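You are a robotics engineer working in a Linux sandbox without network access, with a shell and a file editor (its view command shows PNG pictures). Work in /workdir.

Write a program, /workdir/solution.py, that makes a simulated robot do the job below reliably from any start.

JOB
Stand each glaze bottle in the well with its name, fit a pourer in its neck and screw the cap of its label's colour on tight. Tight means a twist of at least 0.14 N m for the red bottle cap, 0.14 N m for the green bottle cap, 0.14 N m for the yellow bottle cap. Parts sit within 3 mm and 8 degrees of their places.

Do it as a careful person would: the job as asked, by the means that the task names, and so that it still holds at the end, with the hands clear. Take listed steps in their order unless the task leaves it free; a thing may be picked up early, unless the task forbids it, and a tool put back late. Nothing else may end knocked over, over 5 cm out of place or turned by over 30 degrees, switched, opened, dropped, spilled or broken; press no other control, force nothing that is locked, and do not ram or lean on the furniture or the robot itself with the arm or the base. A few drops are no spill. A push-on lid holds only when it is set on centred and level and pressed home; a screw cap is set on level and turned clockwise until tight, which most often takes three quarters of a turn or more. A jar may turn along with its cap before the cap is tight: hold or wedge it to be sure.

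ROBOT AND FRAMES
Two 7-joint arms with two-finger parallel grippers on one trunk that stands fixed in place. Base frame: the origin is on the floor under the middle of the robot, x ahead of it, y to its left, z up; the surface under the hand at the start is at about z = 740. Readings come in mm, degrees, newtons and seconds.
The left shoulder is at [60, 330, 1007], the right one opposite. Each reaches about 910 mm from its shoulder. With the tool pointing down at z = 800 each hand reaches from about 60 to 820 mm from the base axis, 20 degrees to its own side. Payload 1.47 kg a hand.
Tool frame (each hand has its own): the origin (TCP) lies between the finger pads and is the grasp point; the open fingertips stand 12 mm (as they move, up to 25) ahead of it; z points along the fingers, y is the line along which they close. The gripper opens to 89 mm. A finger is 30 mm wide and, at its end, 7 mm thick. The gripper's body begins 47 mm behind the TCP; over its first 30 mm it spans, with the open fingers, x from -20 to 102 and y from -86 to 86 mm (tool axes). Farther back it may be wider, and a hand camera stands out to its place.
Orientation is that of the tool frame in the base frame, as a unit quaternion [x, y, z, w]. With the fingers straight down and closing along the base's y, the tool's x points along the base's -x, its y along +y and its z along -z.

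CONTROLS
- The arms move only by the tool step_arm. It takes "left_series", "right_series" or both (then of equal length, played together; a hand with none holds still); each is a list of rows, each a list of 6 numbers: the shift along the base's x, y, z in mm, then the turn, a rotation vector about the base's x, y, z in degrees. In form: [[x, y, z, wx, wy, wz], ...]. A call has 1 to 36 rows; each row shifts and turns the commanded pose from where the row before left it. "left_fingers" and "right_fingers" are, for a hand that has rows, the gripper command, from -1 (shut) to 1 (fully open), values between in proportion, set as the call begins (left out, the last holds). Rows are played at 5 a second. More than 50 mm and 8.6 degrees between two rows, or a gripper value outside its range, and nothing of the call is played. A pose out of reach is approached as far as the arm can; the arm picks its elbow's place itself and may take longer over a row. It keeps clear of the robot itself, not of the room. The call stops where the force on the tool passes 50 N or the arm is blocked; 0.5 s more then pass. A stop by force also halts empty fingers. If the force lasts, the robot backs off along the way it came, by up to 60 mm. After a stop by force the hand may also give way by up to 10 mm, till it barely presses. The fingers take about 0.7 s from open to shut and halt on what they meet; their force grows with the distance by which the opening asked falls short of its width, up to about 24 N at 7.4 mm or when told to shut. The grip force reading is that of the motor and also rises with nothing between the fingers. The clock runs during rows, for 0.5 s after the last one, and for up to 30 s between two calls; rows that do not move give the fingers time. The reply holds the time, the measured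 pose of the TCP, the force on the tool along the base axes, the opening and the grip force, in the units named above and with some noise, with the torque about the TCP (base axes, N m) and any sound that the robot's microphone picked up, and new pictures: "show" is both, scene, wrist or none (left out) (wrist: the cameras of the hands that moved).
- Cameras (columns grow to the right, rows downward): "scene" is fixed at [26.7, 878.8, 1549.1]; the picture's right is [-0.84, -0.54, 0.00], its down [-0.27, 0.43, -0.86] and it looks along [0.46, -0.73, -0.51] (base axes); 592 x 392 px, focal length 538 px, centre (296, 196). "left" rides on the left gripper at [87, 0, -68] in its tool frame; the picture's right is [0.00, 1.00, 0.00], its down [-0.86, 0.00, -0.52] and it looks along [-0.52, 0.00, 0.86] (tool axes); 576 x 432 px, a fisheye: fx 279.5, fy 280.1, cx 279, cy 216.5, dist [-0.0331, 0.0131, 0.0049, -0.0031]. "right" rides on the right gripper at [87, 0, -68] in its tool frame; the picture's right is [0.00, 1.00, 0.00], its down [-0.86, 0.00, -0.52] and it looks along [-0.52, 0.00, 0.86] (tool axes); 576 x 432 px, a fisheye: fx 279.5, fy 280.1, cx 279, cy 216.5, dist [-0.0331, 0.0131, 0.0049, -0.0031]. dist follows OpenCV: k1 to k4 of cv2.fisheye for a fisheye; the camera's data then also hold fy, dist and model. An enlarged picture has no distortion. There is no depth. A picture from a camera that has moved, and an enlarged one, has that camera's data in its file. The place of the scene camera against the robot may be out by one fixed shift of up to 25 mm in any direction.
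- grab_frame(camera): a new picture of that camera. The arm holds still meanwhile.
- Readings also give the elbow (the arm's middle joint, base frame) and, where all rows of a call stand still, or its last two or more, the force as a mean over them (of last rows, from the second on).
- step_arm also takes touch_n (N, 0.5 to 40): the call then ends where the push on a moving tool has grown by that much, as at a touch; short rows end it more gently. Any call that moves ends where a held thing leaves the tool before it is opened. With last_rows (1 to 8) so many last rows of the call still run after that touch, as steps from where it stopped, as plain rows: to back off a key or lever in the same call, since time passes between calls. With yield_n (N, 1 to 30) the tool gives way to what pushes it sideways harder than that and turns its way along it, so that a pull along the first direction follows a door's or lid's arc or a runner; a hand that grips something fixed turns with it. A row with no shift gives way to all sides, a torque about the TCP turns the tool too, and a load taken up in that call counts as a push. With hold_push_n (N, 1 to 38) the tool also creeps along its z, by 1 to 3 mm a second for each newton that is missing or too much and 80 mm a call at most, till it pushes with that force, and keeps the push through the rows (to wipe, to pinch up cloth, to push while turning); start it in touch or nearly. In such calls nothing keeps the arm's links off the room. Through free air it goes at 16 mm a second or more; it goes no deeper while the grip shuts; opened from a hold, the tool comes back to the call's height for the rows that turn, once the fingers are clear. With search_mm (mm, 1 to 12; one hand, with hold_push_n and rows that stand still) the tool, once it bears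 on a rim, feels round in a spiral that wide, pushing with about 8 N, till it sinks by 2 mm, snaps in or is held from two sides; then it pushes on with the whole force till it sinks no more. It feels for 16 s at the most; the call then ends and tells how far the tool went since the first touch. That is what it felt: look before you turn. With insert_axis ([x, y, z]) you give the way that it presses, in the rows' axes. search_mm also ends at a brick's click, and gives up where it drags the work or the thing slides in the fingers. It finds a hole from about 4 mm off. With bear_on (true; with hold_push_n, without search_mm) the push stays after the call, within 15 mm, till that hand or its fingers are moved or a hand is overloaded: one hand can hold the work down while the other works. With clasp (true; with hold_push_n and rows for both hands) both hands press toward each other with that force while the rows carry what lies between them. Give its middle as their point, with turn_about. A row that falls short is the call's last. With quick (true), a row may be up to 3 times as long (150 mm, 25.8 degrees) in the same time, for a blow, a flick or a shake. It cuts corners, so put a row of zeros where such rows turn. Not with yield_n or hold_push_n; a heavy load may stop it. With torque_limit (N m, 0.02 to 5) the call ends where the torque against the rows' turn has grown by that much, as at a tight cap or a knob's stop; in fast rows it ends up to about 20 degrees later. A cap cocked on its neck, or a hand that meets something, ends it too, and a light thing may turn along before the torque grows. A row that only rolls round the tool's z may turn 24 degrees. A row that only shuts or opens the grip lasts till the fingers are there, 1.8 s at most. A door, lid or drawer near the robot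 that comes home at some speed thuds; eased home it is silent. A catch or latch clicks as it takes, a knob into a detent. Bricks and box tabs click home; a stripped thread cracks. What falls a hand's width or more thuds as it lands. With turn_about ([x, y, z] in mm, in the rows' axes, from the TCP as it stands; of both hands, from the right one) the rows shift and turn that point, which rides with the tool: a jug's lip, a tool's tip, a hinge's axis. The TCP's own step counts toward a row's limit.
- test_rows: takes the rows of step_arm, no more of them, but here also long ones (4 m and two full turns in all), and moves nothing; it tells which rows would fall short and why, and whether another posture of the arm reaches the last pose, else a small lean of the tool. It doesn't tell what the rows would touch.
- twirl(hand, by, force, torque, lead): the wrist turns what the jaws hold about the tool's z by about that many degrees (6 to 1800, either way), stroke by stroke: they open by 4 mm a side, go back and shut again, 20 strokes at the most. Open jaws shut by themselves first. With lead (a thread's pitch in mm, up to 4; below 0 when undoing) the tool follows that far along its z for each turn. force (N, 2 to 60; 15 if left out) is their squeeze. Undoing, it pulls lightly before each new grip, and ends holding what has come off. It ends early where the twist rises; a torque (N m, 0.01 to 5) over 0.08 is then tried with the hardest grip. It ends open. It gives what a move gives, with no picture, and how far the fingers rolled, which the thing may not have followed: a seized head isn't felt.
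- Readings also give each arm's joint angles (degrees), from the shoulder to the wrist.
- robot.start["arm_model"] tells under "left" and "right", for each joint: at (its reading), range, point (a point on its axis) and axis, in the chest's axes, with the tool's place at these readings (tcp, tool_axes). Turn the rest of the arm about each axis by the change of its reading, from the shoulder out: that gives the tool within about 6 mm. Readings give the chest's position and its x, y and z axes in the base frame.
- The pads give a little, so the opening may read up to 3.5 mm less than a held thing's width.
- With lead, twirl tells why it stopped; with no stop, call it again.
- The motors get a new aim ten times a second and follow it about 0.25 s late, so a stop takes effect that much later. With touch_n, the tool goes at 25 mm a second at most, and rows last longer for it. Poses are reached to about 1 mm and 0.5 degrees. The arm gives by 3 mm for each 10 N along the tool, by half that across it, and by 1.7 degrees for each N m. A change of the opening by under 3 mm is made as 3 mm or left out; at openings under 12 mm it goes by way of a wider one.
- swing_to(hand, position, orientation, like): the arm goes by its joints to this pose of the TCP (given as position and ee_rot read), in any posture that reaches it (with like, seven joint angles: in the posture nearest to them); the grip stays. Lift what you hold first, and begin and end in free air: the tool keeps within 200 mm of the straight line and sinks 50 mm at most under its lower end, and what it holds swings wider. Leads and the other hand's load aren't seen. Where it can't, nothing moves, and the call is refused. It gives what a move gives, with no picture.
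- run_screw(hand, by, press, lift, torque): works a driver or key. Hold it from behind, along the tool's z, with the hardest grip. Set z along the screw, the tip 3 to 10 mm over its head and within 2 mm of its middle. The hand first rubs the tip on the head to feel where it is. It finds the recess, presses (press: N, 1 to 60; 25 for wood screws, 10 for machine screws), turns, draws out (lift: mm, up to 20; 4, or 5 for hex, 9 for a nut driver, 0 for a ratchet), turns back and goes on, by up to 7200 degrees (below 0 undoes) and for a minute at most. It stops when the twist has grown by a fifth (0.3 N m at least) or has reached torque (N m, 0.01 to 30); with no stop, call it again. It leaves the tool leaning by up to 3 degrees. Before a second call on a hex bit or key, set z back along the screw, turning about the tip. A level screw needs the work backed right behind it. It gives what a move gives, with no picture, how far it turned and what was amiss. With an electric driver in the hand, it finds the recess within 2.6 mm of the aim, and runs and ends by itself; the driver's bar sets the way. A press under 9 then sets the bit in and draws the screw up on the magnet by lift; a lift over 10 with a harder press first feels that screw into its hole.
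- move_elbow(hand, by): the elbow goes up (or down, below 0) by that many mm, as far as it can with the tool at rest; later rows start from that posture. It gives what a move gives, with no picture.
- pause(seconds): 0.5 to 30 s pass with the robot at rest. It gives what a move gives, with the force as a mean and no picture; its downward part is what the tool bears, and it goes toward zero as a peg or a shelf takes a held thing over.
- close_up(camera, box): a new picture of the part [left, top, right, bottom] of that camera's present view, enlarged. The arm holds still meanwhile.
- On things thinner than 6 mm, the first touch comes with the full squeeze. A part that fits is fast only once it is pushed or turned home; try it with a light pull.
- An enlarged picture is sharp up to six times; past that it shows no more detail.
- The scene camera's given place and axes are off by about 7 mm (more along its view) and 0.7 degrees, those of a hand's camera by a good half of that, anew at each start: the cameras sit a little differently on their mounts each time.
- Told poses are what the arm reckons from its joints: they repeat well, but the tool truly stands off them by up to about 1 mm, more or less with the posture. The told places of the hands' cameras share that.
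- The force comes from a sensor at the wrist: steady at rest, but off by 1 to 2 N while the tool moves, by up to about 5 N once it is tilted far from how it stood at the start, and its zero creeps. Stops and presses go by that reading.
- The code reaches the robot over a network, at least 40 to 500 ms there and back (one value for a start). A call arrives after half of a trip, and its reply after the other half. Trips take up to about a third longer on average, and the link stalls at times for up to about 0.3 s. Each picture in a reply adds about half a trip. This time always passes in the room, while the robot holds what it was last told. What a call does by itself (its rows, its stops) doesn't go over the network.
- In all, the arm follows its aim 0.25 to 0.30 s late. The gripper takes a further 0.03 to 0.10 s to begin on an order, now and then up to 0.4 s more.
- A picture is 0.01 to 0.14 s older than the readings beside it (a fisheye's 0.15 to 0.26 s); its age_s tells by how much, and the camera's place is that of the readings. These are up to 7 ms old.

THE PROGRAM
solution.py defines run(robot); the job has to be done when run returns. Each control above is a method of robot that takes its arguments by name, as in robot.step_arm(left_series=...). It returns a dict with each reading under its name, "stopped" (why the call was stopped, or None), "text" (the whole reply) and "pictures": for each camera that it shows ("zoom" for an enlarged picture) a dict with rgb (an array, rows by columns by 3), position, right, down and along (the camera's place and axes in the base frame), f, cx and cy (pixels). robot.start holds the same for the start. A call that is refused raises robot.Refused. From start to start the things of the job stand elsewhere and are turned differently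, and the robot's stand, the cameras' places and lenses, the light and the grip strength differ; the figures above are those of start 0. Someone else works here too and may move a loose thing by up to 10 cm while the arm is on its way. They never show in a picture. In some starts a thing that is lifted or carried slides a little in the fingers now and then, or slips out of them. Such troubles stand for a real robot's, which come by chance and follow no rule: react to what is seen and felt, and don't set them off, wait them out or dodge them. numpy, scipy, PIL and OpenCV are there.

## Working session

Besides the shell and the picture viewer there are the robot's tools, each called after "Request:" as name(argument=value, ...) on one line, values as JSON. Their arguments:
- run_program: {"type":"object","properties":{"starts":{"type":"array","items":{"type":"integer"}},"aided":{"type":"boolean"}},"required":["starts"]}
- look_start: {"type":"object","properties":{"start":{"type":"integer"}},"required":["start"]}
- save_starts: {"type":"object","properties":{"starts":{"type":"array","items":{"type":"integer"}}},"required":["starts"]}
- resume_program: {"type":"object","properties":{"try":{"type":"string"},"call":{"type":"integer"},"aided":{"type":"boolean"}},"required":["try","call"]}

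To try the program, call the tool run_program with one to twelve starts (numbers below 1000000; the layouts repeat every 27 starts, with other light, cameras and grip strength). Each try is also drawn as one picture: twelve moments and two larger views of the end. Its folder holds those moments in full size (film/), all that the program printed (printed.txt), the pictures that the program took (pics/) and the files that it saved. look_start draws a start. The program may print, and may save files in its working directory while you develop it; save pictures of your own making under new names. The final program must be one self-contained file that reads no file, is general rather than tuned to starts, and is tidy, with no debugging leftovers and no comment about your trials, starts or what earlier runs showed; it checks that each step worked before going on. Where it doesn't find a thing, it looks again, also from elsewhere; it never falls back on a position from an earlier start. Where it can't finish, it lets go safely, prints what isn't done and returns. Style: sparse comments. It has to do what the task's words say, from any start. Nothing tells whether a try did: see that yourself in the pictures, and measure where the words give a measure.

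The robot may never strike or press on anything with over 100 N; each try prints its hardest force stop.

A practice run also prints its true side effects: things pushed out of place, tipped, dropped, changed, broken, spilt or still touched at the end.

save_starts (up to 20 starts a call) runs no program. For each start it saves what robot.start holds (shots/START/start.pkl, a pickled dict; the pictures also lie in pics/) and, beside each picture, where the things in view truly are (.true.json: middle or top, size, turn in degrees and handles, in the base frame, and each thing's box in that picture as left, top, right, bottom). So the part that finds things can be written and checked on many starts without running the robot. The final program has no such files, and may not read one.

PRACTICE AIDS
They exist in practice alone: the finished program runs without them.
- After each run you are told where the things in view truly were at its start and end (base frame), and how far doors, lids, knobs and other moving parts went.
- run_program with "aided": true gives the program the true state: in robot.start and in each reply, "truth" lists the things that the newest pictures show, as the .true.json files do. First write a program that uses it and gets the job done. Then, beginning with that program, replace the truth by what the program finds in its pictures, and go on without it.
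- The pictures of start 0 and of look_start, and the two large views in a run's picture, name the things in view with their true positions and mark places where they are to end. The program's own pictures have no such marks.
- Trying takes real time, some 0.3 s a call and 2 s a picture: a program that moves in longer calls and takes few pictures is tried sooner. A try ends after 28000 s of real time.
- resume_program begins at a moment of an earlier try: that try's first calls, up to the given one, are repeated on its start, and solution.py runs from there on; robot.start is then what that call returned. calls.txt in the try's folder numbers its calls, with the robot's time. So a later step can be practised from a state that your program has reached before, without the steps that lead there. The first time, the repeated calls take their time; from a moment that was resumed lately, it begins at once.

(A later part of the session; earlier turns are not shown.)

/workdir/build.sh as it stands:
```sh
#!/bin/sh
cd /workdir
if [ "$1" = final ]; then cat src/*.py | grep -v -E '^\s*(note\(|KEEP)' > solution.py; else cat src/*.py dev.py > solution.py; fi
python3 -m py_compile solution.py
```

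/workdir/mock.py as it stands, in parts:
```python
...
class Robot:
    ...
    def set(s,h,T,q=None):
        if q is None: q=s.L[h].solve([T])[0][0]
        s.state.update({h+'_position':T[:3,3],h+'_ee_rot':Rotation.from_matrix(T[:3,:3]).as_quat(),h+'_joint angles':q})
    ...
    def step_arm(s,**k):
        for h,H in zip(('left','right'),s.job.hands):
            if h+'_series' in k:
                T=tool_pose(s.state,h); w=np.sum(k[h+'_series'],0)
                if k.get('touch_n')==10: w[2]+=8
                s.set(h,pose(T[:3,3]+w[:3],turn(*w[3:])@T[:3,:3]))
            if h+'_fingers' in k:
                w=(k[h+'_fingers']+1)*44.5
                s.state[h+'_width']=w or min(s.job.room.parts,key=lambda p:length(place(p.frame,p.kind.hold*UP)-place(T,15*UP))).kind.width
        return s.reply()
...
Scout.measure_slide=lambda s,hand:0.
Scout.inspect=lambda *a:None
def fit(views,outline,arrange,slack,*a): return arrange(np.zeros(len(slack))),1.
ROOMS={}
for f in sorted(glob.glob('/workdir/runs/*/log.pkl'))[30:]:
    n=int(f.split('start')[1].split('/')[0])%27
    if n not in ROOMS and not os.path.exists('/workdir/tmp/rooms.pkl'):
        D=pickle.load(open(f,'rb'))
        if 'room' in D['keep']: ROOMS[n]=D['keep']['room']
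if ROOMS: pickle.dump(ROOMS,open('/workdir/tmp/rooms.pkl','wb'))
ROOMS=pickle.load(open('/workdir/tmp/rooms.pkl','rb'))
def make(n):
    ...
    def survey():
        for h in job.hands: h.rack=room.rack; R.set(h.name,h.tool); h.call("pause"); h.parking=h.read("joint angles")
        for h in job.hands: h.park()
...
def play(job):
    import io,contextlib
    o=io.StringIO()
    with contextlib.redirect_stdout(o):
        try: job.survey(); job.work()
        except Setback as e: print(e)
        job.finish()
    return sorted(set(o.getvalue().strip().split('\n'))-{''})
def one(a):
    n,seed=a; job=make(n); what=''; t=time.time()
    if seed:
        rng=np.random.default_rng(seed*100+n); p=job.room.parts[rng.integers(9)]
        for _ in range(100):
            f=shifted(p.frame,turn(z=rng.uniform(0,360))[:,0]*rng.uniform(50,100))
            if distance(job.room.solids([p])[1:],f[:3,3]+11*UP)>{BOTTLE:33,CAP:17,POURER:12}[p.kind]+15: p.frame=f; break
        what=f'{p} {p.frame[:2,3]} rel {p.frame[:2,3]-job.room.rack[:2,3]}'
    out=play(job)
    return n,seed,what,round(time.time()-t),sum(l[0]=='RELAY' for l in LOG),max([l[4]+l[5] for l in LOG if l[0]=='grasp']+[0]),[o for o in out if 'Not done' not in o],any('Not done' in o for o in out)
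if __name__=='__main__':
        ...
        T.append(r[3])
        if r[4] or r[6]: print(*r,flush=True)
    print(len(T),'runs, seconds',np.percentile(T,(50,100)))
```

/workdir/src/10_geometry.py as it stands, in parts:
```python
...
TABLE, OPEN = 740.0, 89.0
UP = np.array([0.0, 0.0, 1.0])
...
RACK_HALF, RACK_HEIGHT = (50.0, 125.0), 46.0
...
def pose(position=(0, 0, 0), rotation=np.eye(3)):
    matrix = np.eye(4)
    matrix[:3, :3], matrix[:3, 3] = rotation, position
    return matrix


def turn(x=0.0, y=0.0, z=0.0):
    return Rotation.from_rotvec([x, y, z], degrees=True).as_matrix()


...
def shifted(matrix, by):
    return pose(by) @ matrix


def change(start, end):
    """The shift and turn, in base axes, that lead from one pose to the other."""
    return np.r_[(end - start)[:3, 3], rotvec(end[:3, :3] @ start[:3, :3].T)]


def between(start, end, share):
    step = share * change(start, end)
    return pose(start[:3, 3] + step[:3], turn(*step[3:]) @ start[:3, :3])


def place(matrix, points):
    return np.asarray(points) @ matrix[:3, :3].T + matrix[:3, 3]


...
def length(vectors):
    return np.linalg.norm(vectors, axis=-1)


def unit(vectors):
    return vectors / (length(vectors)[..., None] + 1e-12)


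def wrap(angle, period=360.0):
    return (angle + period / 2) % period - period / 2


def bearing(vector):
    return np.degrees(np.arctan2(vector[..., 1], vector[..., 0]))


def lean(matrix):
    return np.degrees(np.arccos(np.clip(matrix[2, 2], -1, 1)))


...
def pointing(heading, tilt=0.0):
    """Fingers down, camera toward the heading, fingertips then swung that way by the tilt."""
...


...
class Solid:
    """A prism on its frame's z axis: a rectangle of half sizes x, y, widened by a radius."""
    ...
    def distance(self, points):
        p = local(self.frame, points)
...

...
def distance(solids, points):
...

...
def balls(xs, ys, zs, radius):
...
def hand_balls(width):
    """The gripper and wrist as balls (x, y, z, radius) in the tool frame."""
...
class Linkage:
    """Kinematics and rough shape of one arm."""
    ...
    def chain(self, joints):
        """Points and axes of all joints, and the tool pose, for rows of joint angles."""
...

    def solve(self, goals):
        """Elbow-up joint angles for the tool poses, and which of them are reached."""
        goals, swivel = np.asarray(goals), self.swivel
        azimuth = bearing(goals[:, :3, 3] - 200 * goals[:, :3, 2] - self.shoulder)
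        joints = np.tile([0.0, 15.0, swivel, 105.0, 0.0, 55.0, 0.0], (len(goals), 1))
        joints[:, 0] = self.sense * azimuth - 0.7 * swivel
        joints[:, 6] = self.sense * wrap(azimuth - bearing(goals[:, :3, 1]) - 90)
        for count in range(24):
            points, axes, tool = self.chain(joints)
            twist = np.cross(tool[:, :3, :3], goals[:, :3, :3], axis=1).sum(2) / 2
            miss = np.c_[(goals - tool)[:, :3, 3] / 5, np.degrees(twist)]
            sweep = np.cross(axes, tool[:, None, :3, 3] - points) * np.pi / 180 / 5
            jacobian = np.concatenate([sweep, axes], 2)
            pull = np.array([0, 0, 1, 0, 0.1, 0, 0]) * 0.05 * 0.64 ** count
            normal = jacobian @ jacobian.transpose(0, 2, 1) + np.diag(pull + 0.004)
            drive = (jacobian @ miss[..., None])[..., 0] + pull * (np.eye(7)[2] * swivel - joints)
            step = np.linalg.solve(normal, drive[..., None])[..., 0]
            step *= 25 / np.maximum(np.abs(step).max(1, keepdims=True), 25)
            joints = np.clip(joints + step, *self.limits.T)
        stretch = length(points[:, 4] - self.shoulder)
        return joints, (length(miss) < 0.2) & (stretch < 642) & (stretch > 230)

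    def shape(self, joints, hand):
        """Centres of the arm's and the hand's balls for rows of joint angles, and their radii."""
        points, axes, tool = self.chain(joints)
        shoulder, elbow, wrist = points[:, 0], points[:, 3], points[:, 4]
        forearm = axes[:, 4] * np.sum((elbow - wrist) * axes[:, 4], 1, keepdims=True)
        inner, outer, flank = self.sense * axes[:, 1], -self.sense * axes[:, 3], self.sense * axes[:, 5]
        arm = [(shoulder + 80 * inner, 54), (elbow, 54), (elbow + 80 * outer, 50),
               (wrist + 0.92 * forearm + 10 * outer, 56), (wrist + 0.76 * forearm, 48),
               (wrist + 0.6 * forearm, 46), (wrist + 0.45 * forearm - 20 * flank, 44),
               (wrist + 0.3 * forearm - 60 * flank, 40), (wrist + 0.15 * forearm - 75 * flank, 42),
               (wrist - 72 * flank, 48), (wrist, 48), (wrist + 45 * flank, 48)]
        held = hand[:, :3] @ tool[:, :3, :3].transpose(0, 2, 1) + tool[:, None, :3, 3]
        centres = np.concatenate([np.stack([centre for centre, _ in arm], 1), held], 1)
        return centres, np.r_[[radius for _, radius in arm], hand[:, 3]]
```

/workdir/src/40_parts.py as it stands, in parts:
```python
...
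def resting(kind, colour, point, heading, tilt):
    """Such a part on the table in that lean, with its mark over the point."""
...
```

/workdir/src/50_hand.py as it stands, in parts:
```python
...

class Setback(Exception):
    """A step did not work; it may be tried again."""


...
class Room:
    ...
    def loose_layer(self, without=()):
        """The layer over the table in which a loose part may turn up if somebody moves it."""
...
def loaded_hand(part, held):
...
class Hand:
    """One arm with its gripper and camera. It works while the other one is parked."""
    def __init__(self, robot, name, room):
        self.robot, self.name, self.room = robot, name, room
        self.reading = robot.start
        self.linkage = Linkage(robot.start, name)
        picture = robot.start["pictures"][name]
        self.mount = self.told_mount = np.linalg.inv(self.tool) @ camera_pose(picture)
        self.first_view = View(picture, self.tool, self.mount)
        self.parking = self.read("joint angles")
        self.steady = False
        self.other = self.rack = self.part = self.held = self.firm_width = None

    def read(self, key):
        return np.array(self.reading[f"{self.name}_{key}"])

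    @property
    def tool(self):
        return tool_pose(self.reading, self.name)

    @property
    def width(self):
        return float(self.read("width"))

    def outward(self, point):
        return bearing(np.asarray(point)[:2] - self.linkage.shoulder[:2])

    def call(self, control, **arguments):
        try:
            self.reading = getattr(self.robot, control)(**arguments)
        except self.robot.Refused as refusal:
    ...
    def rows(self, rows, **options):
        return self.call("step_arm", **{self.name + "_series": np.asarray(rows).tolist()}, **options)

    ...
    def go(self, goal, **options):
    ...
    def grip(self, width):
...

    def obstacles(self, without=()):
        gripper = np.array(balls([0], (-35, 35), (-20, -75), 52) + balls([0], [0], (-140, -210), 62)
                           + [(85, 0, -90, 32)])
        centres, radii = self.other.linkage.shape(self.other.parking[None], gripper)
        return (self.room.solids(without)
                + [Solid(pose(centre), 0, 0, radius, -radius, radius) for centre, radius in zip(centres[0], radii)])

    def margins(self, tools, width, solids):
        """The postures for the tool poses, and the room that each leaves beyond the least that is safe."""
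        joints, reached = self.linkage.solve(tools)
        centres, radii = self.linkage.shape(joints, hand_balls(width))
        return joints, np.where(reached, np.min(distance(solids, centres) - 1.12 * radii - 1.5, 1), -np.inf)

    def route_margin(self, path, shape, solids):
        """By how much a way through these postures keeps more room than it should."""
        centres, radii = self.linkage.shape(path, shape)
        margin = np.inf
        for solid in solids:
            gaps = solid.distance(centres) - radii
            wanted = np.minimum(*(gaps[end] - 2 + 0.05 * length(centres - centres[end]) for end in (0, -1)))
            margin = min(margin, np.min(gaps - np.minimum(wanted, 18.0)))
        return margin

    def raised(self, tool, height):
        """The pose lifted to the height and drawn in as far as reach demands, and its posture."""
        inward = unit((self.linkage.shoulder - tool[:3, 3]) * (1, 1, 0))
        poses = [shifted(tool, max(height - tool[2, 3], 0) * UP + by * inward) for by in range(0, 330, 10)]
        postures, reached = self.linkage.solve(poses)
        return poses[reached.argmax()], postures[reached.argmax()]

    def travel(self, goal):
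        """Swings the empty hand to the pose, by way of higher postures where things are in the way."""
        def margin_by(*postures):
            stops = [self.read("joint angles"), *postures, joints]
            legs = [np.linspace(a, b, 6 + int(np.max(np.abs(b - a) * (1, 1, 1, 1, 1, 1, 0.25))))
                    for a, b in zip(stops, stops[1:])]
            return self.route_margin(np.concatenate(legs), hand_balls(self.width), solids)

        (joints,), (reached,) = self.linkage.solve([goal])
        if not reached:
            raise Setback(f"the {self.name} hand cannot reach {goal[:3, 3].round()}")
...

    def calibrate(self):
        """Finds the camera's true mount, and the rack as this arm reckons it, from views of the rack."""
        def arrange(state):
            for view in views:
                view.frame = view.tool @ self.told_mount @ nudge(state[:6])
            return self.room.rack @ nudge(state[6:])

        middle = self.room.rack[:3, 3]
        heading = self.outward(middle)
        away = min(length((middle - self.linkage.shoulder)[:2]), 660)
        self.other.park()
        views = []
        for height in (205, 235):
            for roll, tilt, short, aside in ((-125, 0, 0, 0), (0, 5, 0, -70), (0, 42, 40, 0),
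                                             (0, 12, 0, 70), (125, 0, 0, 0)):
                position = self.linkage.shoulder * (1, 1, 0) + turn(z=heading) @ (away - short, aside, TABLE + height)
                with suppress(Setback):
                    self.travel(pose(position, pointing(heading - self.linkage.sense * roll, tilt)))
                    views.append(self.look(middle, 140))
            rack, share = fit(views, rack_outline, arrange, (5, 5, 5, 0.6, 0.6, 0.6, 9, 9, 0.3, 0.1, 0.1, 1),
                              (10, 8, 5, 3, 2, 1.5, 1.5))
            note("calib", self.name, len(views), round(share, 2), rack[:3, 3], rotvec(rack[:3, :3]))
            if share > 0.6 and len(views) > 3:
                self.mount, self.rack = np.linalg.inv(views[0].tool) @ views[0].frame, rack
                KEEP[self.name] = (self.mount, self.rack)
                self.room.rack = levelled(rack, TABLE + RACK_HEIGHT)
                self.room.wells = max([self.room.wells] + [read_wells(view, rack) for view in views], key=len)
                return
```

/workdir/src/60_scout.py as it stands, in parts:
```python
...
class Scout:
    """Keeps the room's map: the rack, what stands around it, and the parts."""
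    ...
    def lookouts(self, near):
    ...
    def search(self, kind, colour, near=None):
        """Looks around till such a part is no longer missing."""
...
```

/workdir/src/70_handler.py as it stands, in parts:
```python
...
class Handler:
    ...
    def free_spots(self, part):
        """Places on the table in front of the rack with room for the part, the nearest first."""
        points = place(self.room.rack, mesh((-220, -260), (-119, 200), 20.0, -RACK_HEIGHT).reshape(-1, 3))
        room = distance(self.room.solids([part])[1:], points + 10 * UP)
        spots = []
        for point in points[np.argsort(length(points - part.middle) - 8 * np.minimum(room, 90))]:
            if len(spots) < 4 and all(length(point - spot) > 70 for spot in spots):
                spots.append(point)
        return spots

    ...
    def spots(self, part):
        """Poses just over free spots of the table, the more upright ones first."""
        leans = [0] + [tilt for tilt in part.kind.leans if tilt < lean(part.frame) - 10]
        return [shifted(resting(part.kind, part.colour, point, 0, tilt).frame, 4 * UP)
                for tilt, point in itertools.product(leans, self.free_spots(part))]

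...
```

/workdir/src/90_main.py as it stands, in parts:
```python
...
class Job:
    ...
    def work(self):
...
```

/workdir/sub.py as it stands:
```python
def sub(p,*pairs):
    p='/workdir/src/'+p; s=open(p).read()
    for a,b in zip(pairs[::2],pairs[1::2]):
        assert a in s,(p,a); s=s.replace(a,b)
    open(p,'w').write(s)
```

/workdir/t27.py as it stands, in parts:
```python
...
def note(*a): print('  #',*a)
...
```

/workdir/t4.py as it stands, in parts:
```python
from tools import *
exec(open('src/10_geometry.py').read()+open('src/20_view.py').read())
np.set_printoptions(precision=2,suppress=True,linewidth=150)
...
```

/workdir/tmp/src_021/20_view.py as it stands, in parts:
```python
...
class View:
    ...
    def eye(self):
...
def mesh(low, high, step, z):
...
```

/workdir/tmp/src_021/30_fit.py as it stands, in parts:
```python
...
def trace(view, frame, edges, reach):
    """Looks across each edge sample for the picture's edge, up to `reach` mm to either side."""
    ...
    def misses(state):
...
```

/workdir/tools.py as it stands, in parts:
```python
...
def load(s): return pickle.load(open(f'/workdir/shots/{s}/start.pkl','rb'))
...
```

```bash
cd /workdir && grep -v close_up runs/026_start21/trace.txt | tail -42 | sed 's/ M \[[^]]*\]//; s/step_arm/st/; s/{} //; s/ F \[[^]]*\]//' | grep -v pause | cut -c1-170; echo; grep -v close_up runs/026_start0/trace.txt | tail -60 | sed 's/ M \[[^]]*\]//; s/step_arm/st/; s/{} //; s/ F \[[^]]*\]//' | grep -v pause| cut -c1-190
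```

```text
89 st r {'touch_n': 5} 117.0 [485.7, -344.1, 790.8] w 32.4 q [43, 26, -26, 127, -43, 57, 141] 
90 st r {'touch_n': 5} 120.5 [486.0, -344.1, 768.1] w 32.4 q [42, 29, -25, 126, -43, 54, 143] stopped in row 14 (right hand): the force on the tool changed by as much as 
91 st r {'right_fingers': 0.06516853932584277} 121.8 [486.0, -344.2, 768.1] w 47.6 q [42, 29, -25, 126, -43, 54, 143] 
94 st r 124.6 [486.4, -302.7, 803.6] w 47.6 q [46, 25, -23, 123, -40, 62, 141] 
95 swing_to r 128.1 [441.3, -358.4, 1038.4] w 47.6 q [11, -39, -13, 147, -13, 47, 9] 
96 st r {'right_fingers': 1.0} 129.6 [441.3, -358.1, 1038.6] w 88.8 q [11, -39, -13, 147, -13, 47, 10] 
   # confirm red cap [ 486.1  -359.92  758.61] 93 lean 90 0.8
100 swing_to r 133.5 [343.5, -271.1, 1038.4] w 88.8 q [30, -63, -13, 158, -17, 60, 14] 
   # confirm red cap [ 486.26 -358.94  758.1 ] 90 lean 88 1.0
   # confirm white pourer [ 212.24 -364.04  752.07] 0 lean 0 0.26
   # confirm white pourer [ 258.08 -291.98  752.01] 0 lean 0 0.07
   # grasp white pourer [ 526.68 -165.05] left 10 30 tilt 10 open 46
106 swing_to r 141.7 [359.0, -304.2, 1080.1] w 88.8 q [24, -36, -13, 129, -8, 86, 9] 
107 swing_to l 145.3 [509.4, -174.9, 818.1] w 88.8 q [50, 49, 1, 70, -13, 60, -92] 
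108 st l {'left_fingers': 0.03370786516853941} 147.6 [509.4, -174.9, 818.2] w 46.0 q [50, 49, 1, 70, -13, 60, -92] 
   # locate white pourer 0.95 [ 523.83 -165.08  739.58] [-2.85 -0.03  1.87]
111 st l {'touch_n': 6} 150.7 [510.4, -173.6, 795.9] w 46.0 q [50, 51, 1, 71, -13, 58, -90] 
   # locate white pourer 0.97 [ 523.97 -165.15  739.55] [ 0.14 -0.07  1.84]
114 st l {'touch_n': 6} 154.0 [514.8, -171.8, 769.3] w 46.0 q [50, 54, 1, 68, -12, 57, -89] 
   # locate white pourer 0.92 [ 523.93 -165.28  739.69] [-0.04 -0.13  0.57]
117 st l {'left_fingers': -1.0} 157.1 [514.8, -171.5, 768.6] w 23.6 q [50, 54, 1, 68, -12, 57, -89] 
118 st l 159.7 [514.1, -171.7, 829.3] w 23.6 q [50, 50, 2, 67, -12, 64, -90] 
   # slide white pourer 0.89 [-0.01  0.05  0.5 ]
121 st l 162.9 [515.3, -171.7, 918.5] w 23.6 q [50, 46, 3, 58, -12, 76, -92] 
122 st l 168.8 [403.1, -156.1, 919.0] w 23.6 q [130, 46, -72, 119, -28, 25, 97] 
123 st l 170.5 [404.4, -155.8, 822.2] w 23.6 q [124, 57, -64, 118, -24, 17, 104] 
   # slide white pourer 0.8 [ 0.01  0.04 -0.47]
126 st l 173.6 [453.9, -155.9, 793.7] w 23.6 q [115, 63, -61, 113, -24, 12, 104] 
127 st l {'touch_n': 5} 174.5 [453.9, -156.0, 795.0] w 23.6 q [115, 63, -61, 113, -24, 12, 104] 
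128 st l {'touch_n': 5} 178.7 [454.1, -156.1, 767.5] w 23.6 q [114, 67, -60, 112, -23, 11, 106] stopped in row 17 (left hand): the force on the tool changed by as much as
129 st l {'left_fingers': -0.1460674157303371} 180.0 [454.1, -156.1, 767.5] w 37.6 q [114, 67, -60, 112, -23, 11, 106] 
132 st l 182.7 [411.6, -155.0, 794.8] w 37.6 q [122, 62, -62, 117, -23, 15, 106] 
   # grasp green bottle [560.86 119.94] right 27 24 tilt 50 open 68

192 st r {'right_fingers': 0.03370786516853941} 269.9 [656.0, -241.3, 781.9] w 46.5 q [12, 34, -12, 125, 145, 55, -161] 
   # locate white pourer 0.88 [ 711.93 -208.97  740.31] [1.51 1.   5.55]
195 st r {'touch_n': 6} 272.6 [677.3, -233.6, 774.4] w 46.5 q [11, 39, -12, 118, 136, 56, -157] 
   # locate white pourer 0.79 [ 711.68 -208.98  740.63] [-0.26 -0.01  6.69]
198 st r {'touch_n': 6} 275.6 [699.9, -220.3, 765.7] w 46.5 q [10, 44, -12, 110, 128, 57, -152] 
   # locate white pourer 0.83 [ 711.8  -208.85  740.33] [0.12 0.13 4.9 ]
201 st r {'touch_n': 8} 277.6 [701.2, -220.8, 765.5] w 46.5 q [10, 44, -12, 110, 128, 57, -152] 
202 st r {'touch_n': 8} 278.5 [700.2, -221.4, 765.6] w 46.5 q [10, 44, -12, 110, 128, 58, -152] 
203 st r {'touch_n': 8} 279.4 [700.9, -220.6, 764.3] w 46.5 q [10, 44, -12, 110, 128, 57, -152] 
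204 st r {'touch_n': 8} 280.1 [700.5, -221.1, 766.0] w 46.5 q [10, 44, -12, 110, 128, 57, -152] 
205 st r {'right_fingers': -1.0} 281.3 [700.4, -221.1, 766.0] w 23.5 q [10, 44, -12, 110, 128, 58, -152] 
206 st r {'touch_n': 5} 283.6 [700.4, -221.1, 790.2] w 23.5 q [10, 40, -12, 112, 127, 56, -150] 
207 st r {'touch_n': 5} 287.4 [701.4, -220.4, 765.5] w 23.5 q [10, 44, -12, 110, 128, 58, -153] stopped in row 16 (right hand): the force on the tool changed by as much as was asked; the com
208 st r {'right_fingers': -0.1460674157303371} 289.0 [700.7, -221.2, 765.4] w 37.5 q [10, 44, -12, 110, 128, 58, -153] 
211 st r 291.3 [665.4, -252.9, 781.8] w 37.5 q [7, 38, -14, 119, 125, 61, -154] 
212 swing_to r 325.2 [267.6, 27.4, 1122.5] w 37.5 q [75, -33, -12, 130, -10, 58, 7] 
213 swing_to r 326.4 [268.6, 27.4, 1047.4] w 37.5 q [74, -32, -12, 141, -10, 45, 8] 
214 st r {'right_fingers': 1.0} 327.7 [268.3, 27.6, 1047.2] w 88.8 q [74, -32, -12, 141, -10, 45, 8] 
   # confirm white pourer [ 330.66 -174.66  751.82] 115 lean 67 0.81
218 swing_to r 332.6 [533.0, -35.8, 1047.7] w 88.8 q [46, -3, -14, 116, -1, 42, 0] 
221 swing_to r 336.4 [707.4, -29.8, 1047.7] w 88.8 q [35, 30, -15, 73, 10, 53, -5] 
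   # confirm white pourer [ 712.34 -210.84  751.82] 0 lean 0 0.7
   # grasp green bottle [418.48 -77.34] right 17 37 tilt 30 open 68
225 swing_to r 344.6 [432.1, -37.1, 878.4] w 88.8 q [59, 28, -17, 95, -7, 84, -28] 
226 st r {'right_fingers': 0.5280898876404494} 345.8 [432.1, -37.0, 878.4] w 68.0 q [59, 28, -17, 95, -7, 84, -28] 
   # locate green bottle 0.79 [418.03 -79.82 739.8 ] [-0.45 -2.48 -0.17]
229 st r {'touch_n': 6} 349.2 [425.8, -54.9, 845.8] w 68.0 q [58, 29, -16, 100, -8, 80, -27] 
   # locate green bottle 0.67 [417.77 -80.28 739.99] [-0.26 -0.46  0.02]
232 st r {'touch_n': 6} 353.0 [419.0, -77.3, 807.0] w 68.0 q [57, 29, -16, 107, -8, 73, -27] 
   # locate green bottle 0.78 [417.86 -79.85 739.62] [ 0.09  0.44 -0.46]
235 st r {'touch_n': 8} 355.1 [419.1, -77.5, 807.0] w 68.0 q [57, 29, -16, 107, -8, 72, -27] 
236 st r {'touch_n': 8} 355.9 [419.2, -77.6, 807.0] w 68.0 q [57, 29, -16, 107, -8, 72, -27] 
237 st r {'touch_n': 8} 356.7 [419.4, -78.0, 807.2] w 68.0 q [57, 29, -16, 108, -8, 72, -27] 
238 st r {'touch_n': 8} 357.4 [419.3, -78.2, 807.2] w 68.0 q [57, 28, -16, 108, -9, 72, -27] 
239 st r {'right_fingers': -1.0} 358.8 [418.5, -78.5, 807.1] w 46.0 q [57, 28, -16, 108, -8, 72, -27] 
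240 st r 361.1 [415.0, -84.5, 857.0] w 46.0 q [57, 23, -16, 107, -10, 78, -28] 
   # slide green bottle 0.67 [-0.08 -0.22  1.37]
243 st r 364.6 [418.5, -78.7, 955.8] w 46.0 q [57, 17, -16, 98, -11, 93, -30] 
244 st r 370.2 [266.0, -25.8, 955.4] w 46.0 q [84, 15, -5, 112, -34, 102, 147] 
245 st r 372.0 [266.8, -27.5, 842.7] w 46.0 q [82, 26, -4, 116, -34, 89, 154] 
   # slide green bottle 0.72 [-0.04  0.03 -1.13]
248 st r 375.3 [266.7, -29.0, 788.6] w 46.0 q [82, 32, -4, 116, -34, 83, 158] 
249 st r {'touch_n': 5} 376.1 [266.5, -29.4, 791.2] w 46.0 q [82, 32, -4, 116, -34, 83, 158] 
250 st r {'touch_n': 5} 379.6 [266.9, -29.1, 766.5] w 46.0 q [82, 36, -4, 115, -34, 81, 159] stopped in row 15 (right hand): the force on the tool changed by as much as was asked; the comman
251 st r {'right_fingers': 0.348314606741573} 380.8 [266.9, -29.1, 766.6] w 59.5 q [82, 36, -4, 115, -34, 81, 159] 
254 st r 383.5 [232.0, 31.1, 808.1] w 59.5 q [85, 38, -2, 102, -30, 92, 157] 
REFUSED swing_to {'hand': 'right', 'position': [232.0, 31.1, 848.1], 'like': [97.15612619556008, 34.023610045810614, -15.970459426215275, 102.93203636029361, -25.03221523671424, 93.251675456
```

```bash
cd /workdir && cat > t28.py <<'EOF'
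from lib import *
import re
S=load(0); L={h[0]:Linkage(S,h) for h in ('left','right')}
cases=[]
for f in sorted(glob.glob('runs/02[1-6]*/trace.txt')):
    last={}
    for l in open(f):
        w=l.split()
        m=re.search(r' q (\[[^]]*\])',l)
        if not m: continue
        q=np.array(eval(m.group(1)),float); h=w[2]
        if w[1]=='step_arm' and h in last and np.abs(q-last[h]).max()>25: cases.append((f.split('/')[1],w[0],h,last[h],q))
        last[h]=q
print(len(cases))
def follow(K,q,goals,W=np.ones(7),gain=0,rest=None):
    q=q.copy()
    for g in goals:
        for it in range(2):
            points,axes,tool=K.chain(q)
            twist=np.cross(tool[:,:3,:3],g[:,:3,:3],axis=1).sum(2)/2
            miss=np.c_[(g-tool)[:,:3,3]/5,np.degrees(twist)]
            J=np.concatenate([np.cross(axes,tool[:,None,:3,3]-points)*np.pi/180/5,axes],2)*W[:,None]
            q+=W*(J@np.linalg.solve(J.transpose(0,2,1)@J+1e-4*np.eye(6),miss[...,None]))[...,0]
    return q
for h in 'lr':
    C=[c for c in cases if c[2]==h]; K=L[h]
    q0=np.array([c[3] for c in C]); q1=np.array([c[4] for c in C])
    A=K.chain(q0)[2]; B=K.chain(q1)[2]
    goals=[np.array([between(a,b,s) for a,b in zip(A,B)]) for s in np.linspace(0,1,30)]
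    q=follow(K,q0,goals); qn=K.solve(B)[0]
    el=lambda q:K.chain(q)[0][:,3]
    e1=length(el(q)-el(q1)); e2=length(el(qn)-el(q1))
    print(h,len(C),'min-norm',np.percentile(e1,(50,90,99,100)),'nominal',np.percentile(e2,(50,90,99,100)))
    for k in np.argsort(-e2)[:6]: print(C[k][:2],q0[k],q1[k],q[k].round(),round(e1[k]),round(e2[k]))
EOF
python3 t28.py
```

```text
258
l 56 min-norm [ 0.53  1.93 23.67 44.21] nominal [ 21.93  33.21 102.3  178.32]
('026_start21', '122') [ 50.  46.   3.  58. -12.  76. -92.] [130.  46. -72. 119. -28.  25.  97.] [124.  38. -65. 117. -44.  30. 108.] 44 178
('021_start21', '153') [14. 58.  0. 39. -3. 73. 18.] [ 15.  41.  24.  71.  -8.  65. -55.] [ 15.  41.  24.  71.  -8.  65. -55.] 0 40
('024_start102', '152') [15. 58.  0. 40. -3. 72. 18.] [ 15.  41.  24.  71.  -7.  65. -55.] [ 15.  41.  24.  71.  -7.  65. -55.] 1 40
('021_start33', '142') [ 8. 22.  0. 96.  0. 62. 36.] [ 14.  30.  23.  86. -12.  66. -51.] [ 14.  30.  23.  86. -12.  66. -51.] 1 38
('021_start29', '149') [ 19.  51.   0.  55.   5.  55. -15.] [ 17.  33.  22.  87.   6.  51. -59.] [ 18.  33.  21.  87.   7.  51. -60.] 3 38
('024_start101', '135') [18. 38.  0. 71.  0. 71. 34.] [ 15.  30.  21.  86. -11.  66. -52.] [ 15.  30.  21.  86. -11.  66. -52.] 0 35
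r 202 min-norm [ 0.44  2.31 11.44 16.63] nominal [12.   35.19 60.24 72.73]
('021_start21', '399') [18. 25. 12. 84. -5. 76.  1.] [   9.   35.   30.   77.  -22.   71. -109.] [   9.   35.   30.   77.  -22.   71. -109.] 1 73
('021_start37', '384') [23. 16. 13. 98. -4. 66.  7.] [ 15.  33.  27.  78. -15.  72. -92.] [ 15.  33.  27.  78. -15.  72. -92.] 1 66
('024_start103', '87') [ 32.  58.  -9.  40.  42.  58. -60.] [ 68.  16. -59. 123.  25.  11.  -8.] [ 66.  15. -57. 123.  21.  11.  -5.] 7 60
('024_start100', '170') [ 48.  46. -12.  48.  12.  78. -19.] [ 53.  34. -49.  76.  16.  82.  97.] [ 52.  33. -47.  76.  15.  82.  98.] 4 55
('021_start47', '424') [30. 15.  4. 99. -1. 66.  5.] [ 20.  32.  19.  78. -10.  72. -96.] [ 21.  32.  18.  78.  -9.  72. -96.] 2 53
('024_start103', '102') [ 24.  26.  -8. 124.  40. -12. -24.] [ 64.  13. -48. 136.  40.  -4. -21.] [ 64.  13. -48. 136.  40.  -4. -21.] 0 53
```

```bash
cd /workdir && cp -r src tmp/src_026 && cat > tmp/p.py <<'EOF'
from sub import sub
s=open('src/10_geometry.py').read()
a=s.index('    def solve(self, goals):'); b=s.index('    def shape(self, joints, hand):')
s=s[:a]+'''    def misses(self, joints, goals):
        """What is left of the way to the tool poses, how each joint changes that, and which are reached."""
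        points, axes, tool = self.chain(joints)
        twist = np.cross(tool[:, :3, :3], goals[:, :3, :3], axis=1).sum(2) / 2
        miss = np.c_[(goals - tool)[:, :3, 3] / 5, np.degrees(twist)]
        sweep = np.cross(axes, tool[:, None, :3, 3] - points) * np.pi / 180 / 5
        stretch = length(points[:, 4] - self.shoulder)
        return miss, np.concatenate([sweep, axes], 2), (length(miss) < 0.2) & (stretch < 642) & (stretch > 230)

    def advance(self, joints, goals, pull=np.zeros(7)):
        """The joint angles one step nearer to the tool poses and, by the pull, to the favoured posture."""
        miss, jacobian, _ = self.misses(joints, goals)
        normal = jacobian @ jacobian.transpose(0, 2, 1) + np.diag(pull + 0.004)
        drive = (jacobian @ miss[..., None])[..., 0] + pull * (np.eye(7)[2] * self.swivel - joints)
        step = np.linalg.solve(normal, drive[..., None])[..., 0]
        step *= 25 / np.maximum(np.abs(step).max(1, keepdims=True), 25)
        return np.clip(joints + step, *self.limits.T)

    def solve(self, goals):
        """Elbow-up joint angles for the tool poses, and which of them are reached."""
        goals = np.asarray(goals)
        azimuth = bearing(goals[:, :3, 3] - 200 * goals[:, :3, 2] - self.shoulder)
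        joints = np.tile([0.0, 15.0, self.swivel, 105.0, 0.0, 55.0, 0.0], (len(goals), 1))
        joints[:, 0] = self.sense * azimuth - 0.7 * self.swivel
        joints[:, 6] = self.sense * wrap(azimuth - bearing(goals[:, :3, 1]) - 90)
        for count in range(23):
            joints = self.advance(joints, goals, np.array([0, 0, 1, 0, 0.1, 0, 0]) * 0.05 * 0.64 ** count)
        return joints, self.misses(joints, goals)[2]

    def follow(self, joints, goals):
        """The same for one pose after the other, as rows are played: with the least change of the joints."""
        path = [joints[None]]
        for goal in goals:
            path.append(self.advance(self.advance(path[-1], goal[None]), goal[None]))
        path = np.concatenate(path[1:])
        return path, self.misses(path, np.asarray(goals))[2]

'''+s[b:]
open('src/10_geometry.py','w').write(s)

s=open('src/50_hand.py').read()
a=s.index('    def obstacles(self, without=()):'); b=s.index('    def calibrate(self):')
s=s[:a]+'''    def obstacles(self, without=()):
        gripper = np.array(balls([0], (-35, 35), (-20, -75), 52) + balls([0], [0], (-140, -210), 62)
                           + [(85, 0, -90, 32)])
        centres, radii = self.other.linkage.shape(self.other.parking[None], gripper)
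        other_arm = [Solid(pose(centre), 0, 0, radius, -radius, radius) for centre, radius in zip(centres[0], radii)]
        columns = [Solid(pose(hand.linkage.shoulder), 0, 0, 110, -400, top)
                   for hand, top in ((self, -90), (self.other, 60))]
        return self.room.solids(without) + other_arm + columns

    def clearance(self, joints, shape, solids):
        """The room that each posture leaves beyond the least that is safe."""
        centres, radii = self.linkage.shape(joints, shape)
        return np.min(distance(solids, centres) - 1.12 * radii - 1.5, 1)

    def margins(self, tools, width, solids):
        """The postures for the tool poses, and their clearance."""
        joints, reached = self.linkage.solve(tools)
        return joints, np.where(reached, self.clearance(joints, hand_balls(width), solids), -np.inf)

    def path_margin(self, path, shape, solids):
        """By how much a way through these postures keeps more room than it should."""
        centres, radii = self.linkage.shape(path, shape)
        margin = np.inf
        for solid in solids:
            gaps = solid.distance(centres) - radii
            wanted = np.minimum(*(gaps[end] - 2 + 0.05 * length(centres - centres[end]) for end in (0, -1)))
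            margin = min(margin, np.min(gaps - np.minimum(wanted, 18.0)))
        return margin

    def line_margin(self, joints, stops, shape, solids):
        """The same for straight lines through the poses, begun in this posture."""
        path, reached = self.linkage.follow(
            joints, [between(a, b, share) for a, b in zip(stops, stops[1:])
                     for share in np.linspace(0, 1, 2 + int(length(change(a, b)) / 12))])
        if reached.mean() < 0.9 or not reached[-1]:
            return -np.inf
        return min(self.path_margin(path, shape, solids), *self.clearance(path[-1:], shape, solids))

    def raised(self, tool, height):
        """The pose lifted to the height and drawn in as far as reach demands, and its posture."""
        inward = unit((self.linkage.shoulder - tool[:3, 3]) * (1, 1, 0))
        poses = [shifted(tool, max(height - tool[2, 3], 0) * UP + by * inward) for by in range(0, 330, 10)]
        postures, reached = self.linkage.solve(poses)
        return poses[reached.argmax()], postures[reached.argmax()]

    def swing(self, goal, joints):
        """Swings to the pose, by way of higher ones where things are in the way; tells whether it could."""
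        def margin_by(*postures):
            stops = [self.joints, *postures, joints]
            legs = [np.linspace(a, b, 6 + int(np.max(np.abs(b - a) * (1, 1, 1, 1, 1, 1, 0.25))))
                    for a, b in zip(stops, stops[1:])]
            return self.path_margin(np.concatenate(legs), hand_balls(self.width), solids)

        solids = [*self.obstacles(), self.room.loose_layer()]
        best, margin = [], margin_by()
        for height in np.arange(min(self.tool[2, 3], goal[2, 3]) + 40, 1260, 50):
            if margin >= 0:
                break
            first, middle, last = (self.raised(tool, height) for tool in (self.tool, self.rest_pose(25, 900), goal))
            for stops in ([first], [last], [first, last], [middle], [first, middle, last]):
                room = margin_by(*(posture for _, posture in stops)) if margin < 0 else margin
                if room > margin:
                    best, margin = stops, room
        if margin < LEAST_MARGIN:
            return False
        for tool, posture in [*best, (goal, joints)]:
            try:
                stopped = self.call("swing_to", hand=self.name, position=tool[:3, 3].tolist(), like=posture.tolist(),
                                    orientation=Rotation.from_matrix(tool[:3, :3]).as_quat().tolist())
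            except Setback:
                return False
            if stopped:
                raise Setback(stopped)
        return True

    def travel(self, goal):
        """Takes the empty hand to the pose; where it cannot swing there, it first rises."""
        (joints,), (reached,) = self.linkage.solve([goal])
        for _ in range(4 if reached else 0):
            if self.swing(goal, joints):
                return
            stops = [self.tool, self.raised(self.tool, self.tool[2, 3] + 80)[0]]
            margin = self.line_margin(self.joints, stops, hand_balls(self.width), self.obstacles())
            note("rise", round(max(margin, -999)))
            if margin < LEAST_MARGIN or self.tool[2, 3] > TABLE + 260:
                break
            self.go(stops[1], touch_n=8)
        raise Setback(f"the {self.name} hand has no free way to {goal[:3, 3].round()}")

    def route(self, start, goal, part, held):
        """The poses through which straight lines take a held part to the goal; None if there are none."""
        solids, shape = self.obstacles([part]), loaded_hand(part, held)
        joints = self.joints if self.part else self.linkage.solve([start])[0][0]
        clear = TABLE + self.room.loose_layer([part]).top + 20 + length(held[:3, 3])
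        lifted = self.raised(start, start[2, 3] + 60)[0]
        best, margin = None, LEAST_MARGIN
        for extra, (ahead, detour) in itertools.product((0, 40, 80, 130), ((0, 0), (90, 0), (0, 120))):
            height = max(lifted[2, 3], goal[2, 3], clear) + extra
            first, last = self.raised(start, height)[0], self.raised(goal, height)[0]
            first = shifted(first, ahead * unit((last - first)[:3, 3]))
            middle = between(first, last, 0.5)
            middle = shifted(middle, detour * unit((self.linkage.shoulder - middle[:3, 3]) * (1, 1, 0)))
            stops = [start, lifted, first, *[middle] * bool(detour), last, goal]
            room = self.line_margin(joints, stops, shape, solids)
            if room > margin:
                best, margin = stops[1:], room
            if margin >= 0:
                break
        return best

    def rest_pose(self, inward=5, height=1080.0):
        heading = self.linkage.sense * inward
        position = self.linkage.shoulder * (1, 1, 0) + turn(z=heading) @ (300, 0, height)
        return pose(position, pointing(heading))

    def park(self):
        if length(change(self.tool, self.rest_pose())) > 10:
            with suppress(Setback):
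                self.travel(self.rest_pose())
        self.parking = self.joints

    def overlook(self, point, height):
        """Holds the camera that high over the point, looking about straight down."""
        away = length(point[:2] - self.linkage.shoulder[:2])
        goals, asides = [], (0, 5, 10, 16, 24)
        for short, aside, tilt in (*itertools.product((0, 50, 100, 160, 220, 300), asides, (25, 42)),
                                   *itertools.product((0, -60, -120, -180), asides, [5])):
            rotation = pointing(self.outward(point) + self.linkage.sense * aside, tilt)
            eye = self.linkage.shoulder * (1, 1, 0) + (away - short) * unit(rotation[:, 0] * (1, 1, 0))
            goals.append(pose(eye + (TABLE + height) * UP - rotation @ self.mount[:3, 3], rotation))
        self.other.park()
        free = self.margins(goals, OPEN, self.obstacles())[1] > 10
        if not free.any():
            raise Setback(f"the {self.name} hand has no room over {point.round()}")
        self.travel(goals[free.argmax()])
        if self.width < OPEN - 5:
            self.grip(OPEN)

'''+s[b:]
open('src/50_hand.py','w').write(s)
sub('50_hand.py','''        self.parking = self.read("joint angles")
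        self.steady''','''        self.parking = self.joints
        self.steady''','''    @property
    def width(self):
''','''    @property
    def joints(self):
        return self.read("joint angles")

    @property
    def width(self):
''','''class Setback(Exception):''','''LEAST_MARGIN = -6.0   # a way may fall short of the room it should keep by this much


class Setback(Exception):''')
EOF
python3 tmp/p.py 2>&1 || PYTHONPATH=. python3 tmp/p.py; ./build.sh; python3 -c "
import pickle,numpy as np
R=pickle.load(open('tmp/rooms.pkl','rb'))
for n in sorted(R): r=R[n]; print(n,r[0][:2,3].round(),round(r[0][1,3]-r[2]),r[3][:2,3].round(),end=' | ')
"
```

```text
1 [ 524. -166.] -580 [ 768. -208.] | 4 [575. -65.] -485 [822. -40.] | 5 [ 575. -116.] -534 [786. -64.] | 7 [575. -65.] -495 [831. -64.] | 8 [ 576. -166.] -582 [ 832. -162.] | 9 [ 576. -114.] -540 [ 826. -148.] | 10 [575. -65.] -481 [798. -70.] | 11 [ 525. -215.] -631 [ 766. -208.] | 13 [ 525. -165.] -591 [ 760. -194.] | 14 [ 525. -114.] -536 [ 745. -233.] | 15 [ 624. -114.] -532 [862. -95.] | 16 [576. -66.] -474 [832. -69.] | 17 [525. -64.] -482 [751. -90.] | 18 [525. -65.] -483 [763.  -3.] | 19 [ 625. -165.] -585 [ 854. -197.] | 20 [575. -65.] -487 [831.  56.] | 22 [ 675. -165.] -589 [ 931. -166.] | 23 [ 575. -215.] -637 [ 831. -214.] | 24 [575. -65.] -483 [816. -37.] | 25 [575. -65.] -479 [819. -36.] | 26 [575. -65.] -483 [828. -85.] | 
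```

```bash
cd /workdir && cat > tmp/p.py <<'EOF'
from sub import sub
sub('70_handler.py','''        """Places on the table in front of the rack with room for the part, the nearest first."""
        points = place(self.room.rack, mesh((-220, -260), (-119, 200), 20.0, -RACK_HEIGHT).reshape(-1, 3))
''','''        """Places on the table in easy reach with room for the part, the nearest first."""
        points = mesh((380, -280), (561, 301), 20.0, TABLE).reshape(-1, 3)
''','''if tilt < lean(part.frame) - 10]''','''if tilt < lean(part.frame) + 10]''')
s=open('mock.py').read()
s=s.replace('''min(s.job.room.parts,key=lambda p:length(place(p.frame,p.kind.hold*UP)-place(T,15*UP))).kind.width''','''min(s.job.room.parts,key=lambda p:length((p.middle if p.fallen else place(p.frame,p.kind.hold*UP))-place(T,15*UP))).width''')
s=s.replace('''                s.set(h,pose(T[:3,3]+w[:3],turn(*w[3:])@T[:3,:3]))''','''                G=pose(T[:3,3]+w[:3],turn(*w[3:])@T[:3,:3])
                s.set(h,G,s.L[h].follow(np.array(s.state[h+'_joint angles'],float),[between(T,G,x) for x in np.linspace(0,1,2+int(length(w)/15))])[0][-1])''')
s=s.replace('''Scout.inspect=lambda *a:None
''','''Scout.inspect=lambda *a:None
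def search(s,kind,colour,near=None):
    p=s.room.lost[0]; p.fallen=lean(p.frame)>10; p.frame=shifted(p.frame,(TABLE-p.lowest)*UP)
    for point in s.lookouts(near):
        with suppress(Setback):
            min(s.hands,key=lambda hand:length(point-hand.linkage.shoulder)).overlook(point,400); break
    s.room.parts.append(p)
Scout.search=search
''')
s=s.replace('''    out=play(job)
    return n''','''        if seed<0:
            base=p.middle.copy(); tilt=rng.choice(p.kind.leans)
            for _ in range(100):
                q=resting(p.kind,p.colour,home+turn(z=rng.uniform(0,360))[:,0]*rng.uniform(0,70),rng.uniform(0,360),tilt)
                B=np.array(q.kind.bulk,float)
                if np.min(distance(job.room.solids([p])[1:],place(q.frame,B[:,:3]))-B[:,3])>2: break
            p.frame,p.fallen=q.frame,True
            what=f'{p} lean {tilt} head {bearing(p.frame[:3,2]):.0f} {p.middle[:2]} rel {p.middle[:2]-job.room.rack[:2,3]}'
    out=play(job)
    return n''').replace("default_rng(seed*100+n); p=job.room.parts[rng.integers(9)]","default_rng(abs(seed)*100+n); p=job.room.parts[rng.integers(9)]; home=p.middle.copy()")
s=s.replace("if r[4] or r[6]: print","if r[4]>(r[1]<0)*(1+('180' in r[2] or '117' in r[2])) or r[6]: print")
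open('mock.py','w').write(s)
EOF
PYTHONPATH=. python3 tmp/p.py; time python3 mock.py "[0,-1]"
```

```text
10 0  75 0 50 ['apple: the left hand has no free way to [575. -65. 966.]', 'apple: the right hand has no free way to [575. -65. 966.]', 'cherry: the right hand has no free way to [ 725. -297.  831.]'] True
0 -1 red cap lean 180 head -145 [ 702. -294.] rel [ 177. -229.] 36 3 53 [] False
4 -1 red cap lean 180 head -89 [ 738. -163.] rel [162. -98.] 15 3 61 [] False
8 -1 red bottle lean 90 head -38 [666.  61.] rel [ 90. 227.] 13 2 57 [] False
10 -1 white pourer lean 180 head -45 [ 682. -240.] rel [ 107. -175.] 85 8 119 ['apple: the left hand has no free way to [575. -65. 966.]', 'apple: the right hand has no free way to [575. -65. 966.]', 'cherry: the right hand has no free way to [ 628. -272.  785.]'] True
24 -1 green cap lean 180 head -22 [ 582. -300.] rel [   8. -235.] 40 5 56 ['apple: the right hand has no free way to [ 527. -293.  804.]'] False
26 -1 green bottle lean 90 head -169 [728.  36.] rel [153. 100.] 26 3 54 [] False
54 runs, seconds [12. 85.]
real	8m34.042s
user	16m40.487s
sys	0m0.394s
```

```bash
cd /workdir && cat > t29.py <<'EOF'
from mock import *
import mock
job=make(10)
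orig=Hand.swing
def sw(s,goal,joints):
    ok=orig(s,goal,joints)
    if not ok:
        print(s.name,'from',s.tool[:3,3],s.joints,'to',goal[:3,3],joints)
        solids=[*s.obstacles(),s.room.loose_layer()]
        for name,q in (('start',s.joints),('end',joints)):
            c,r=s.linkage.shape(q[None],hand_balls(s.width))
            print(name,[(k,int((x.distance(c)-r).argmin()),round((x.distance(c)-r).min())) for k,x in enumerate(solids) if (x.distance(c)-r).min()<25])
        path=np.linspace(s.joints,joints,60)
        print([(k,round(s.path_margin(path,hand_balls(s.width),[x]))) for k,x in enumerate(solids) if s.path_margin(path,hand_balls(s.width),[x])<0])
        raise SystemExit
    return ok
Hand.swing=sw
job.survey(); print([h.tool[:3,3] for h in job.hands]); job.work()
EOF
python3 t29.py
```

```text
[array([ 359.,  304., 1080.]), array([ 359., -304., 1080.])]
right from [ 597. -104.  950.] [ 147.  -52. -115.   81.   -6.   77.  -95.] to [ 359. -304. 1080.] [ 26. -36. -14. 129.  -8.  86.  10.]
start [(5, 0, -20)]
end []
[(4, -24), (6, -89), (7, -68)]
```

```bash
cd /workdir && cat >> t29.py <<'EOF'
EOF
sed -i 's/^job.survey(); print/oset=Robot.set\ndef st(s,h,T,q=None):\n    oset(s,h,T,q); LOG.append((h,T[:3,3],np.array(s.state[h+"_joint angles"])))\nRobot.set=st\nimport atexit; atexit.register(lambda:[print(*l) for l in LOG[-22:]])\njob.survey(); print/' t29.py; python3 t29.py
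```

```text
[array([ 359.,  304., 1080.]), array([ 359., -304., 1080.])]
right from [ 597. -104.  950.] [ 147.  -52. -115.   81.   -6.   77.  -95.] to [ 359. -304. 1080.] [ 26. -36. -14. 129.  -8.  86.  10.]
start [(5, 0, -20)]
end []
[(4, -24), (6, -89), (7, -68)]
right [ 575. -145.  966.] [ 33.  15. -15.  98.   4.  67.   2.]
right [ 575. -145.  941.] [ 33.  16. -15. 101.   5.  63.   2.]
right [ 575. -145.  911.] [ 33.  18. -15. 104.   5.  59.   1.]
twirl torque 1000
right [ 575. -145.  911.] [ 33.  18. -15. 104.   5.  59.   1.]
right [ 575. -145.  966.] [ 33.  15. -15.  98.   4.  67.   2.]
STEP screw its cap on green
grasp green cap [ 743. -427.] right 26 24 tilt 40 open 55.5
right [ 743. -382.  815.] [ 17.  60. -17.  59. -26.  70. 108.]
right [ 743. -382.  815.] [ 17.  60. -17.  59. -26.  70. 108.]
right [ 743. -398.  796.] [ 16.  61. -18.  60. -27.  67. 108.]
right [ 743. -418.  773.] [ 14.  63. -18.  61. -27.  64. 109.]
right [ 743. -418.  773.] [ 14.  63. -18.  61. -27.  64. 109.]
right [ 743. -418.  833.] [ 14.  57. -18.  61. -27.  68. 106.]
right [ 743. -418.  956.] [ 14.  52. -18.  52. -26.  80.  97.]
right [520. -97. 956.] [ 54.  -8. -29. 146.  -9.   1.   3.]
right [580. -73. 943.] [ 148.  -51. -114.   86.   -6.   72.  -93.]
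right [580. -73. 921.] [ 148.  -52. -115.   88.   -6.   70.  -94.]
right [580. -73. 908.] [ 148.  -53. -115.   89.   -7.   69.  -95.]
lower green cap [0. 0. 0.]
right [580. -73. 908.] [ 148.  -53. -115.   89.   -7.   69.  -95.]
right [ 597. -104.  950.] [ 147.  -52. -115.   81.   -6.   77.  -95.]
```

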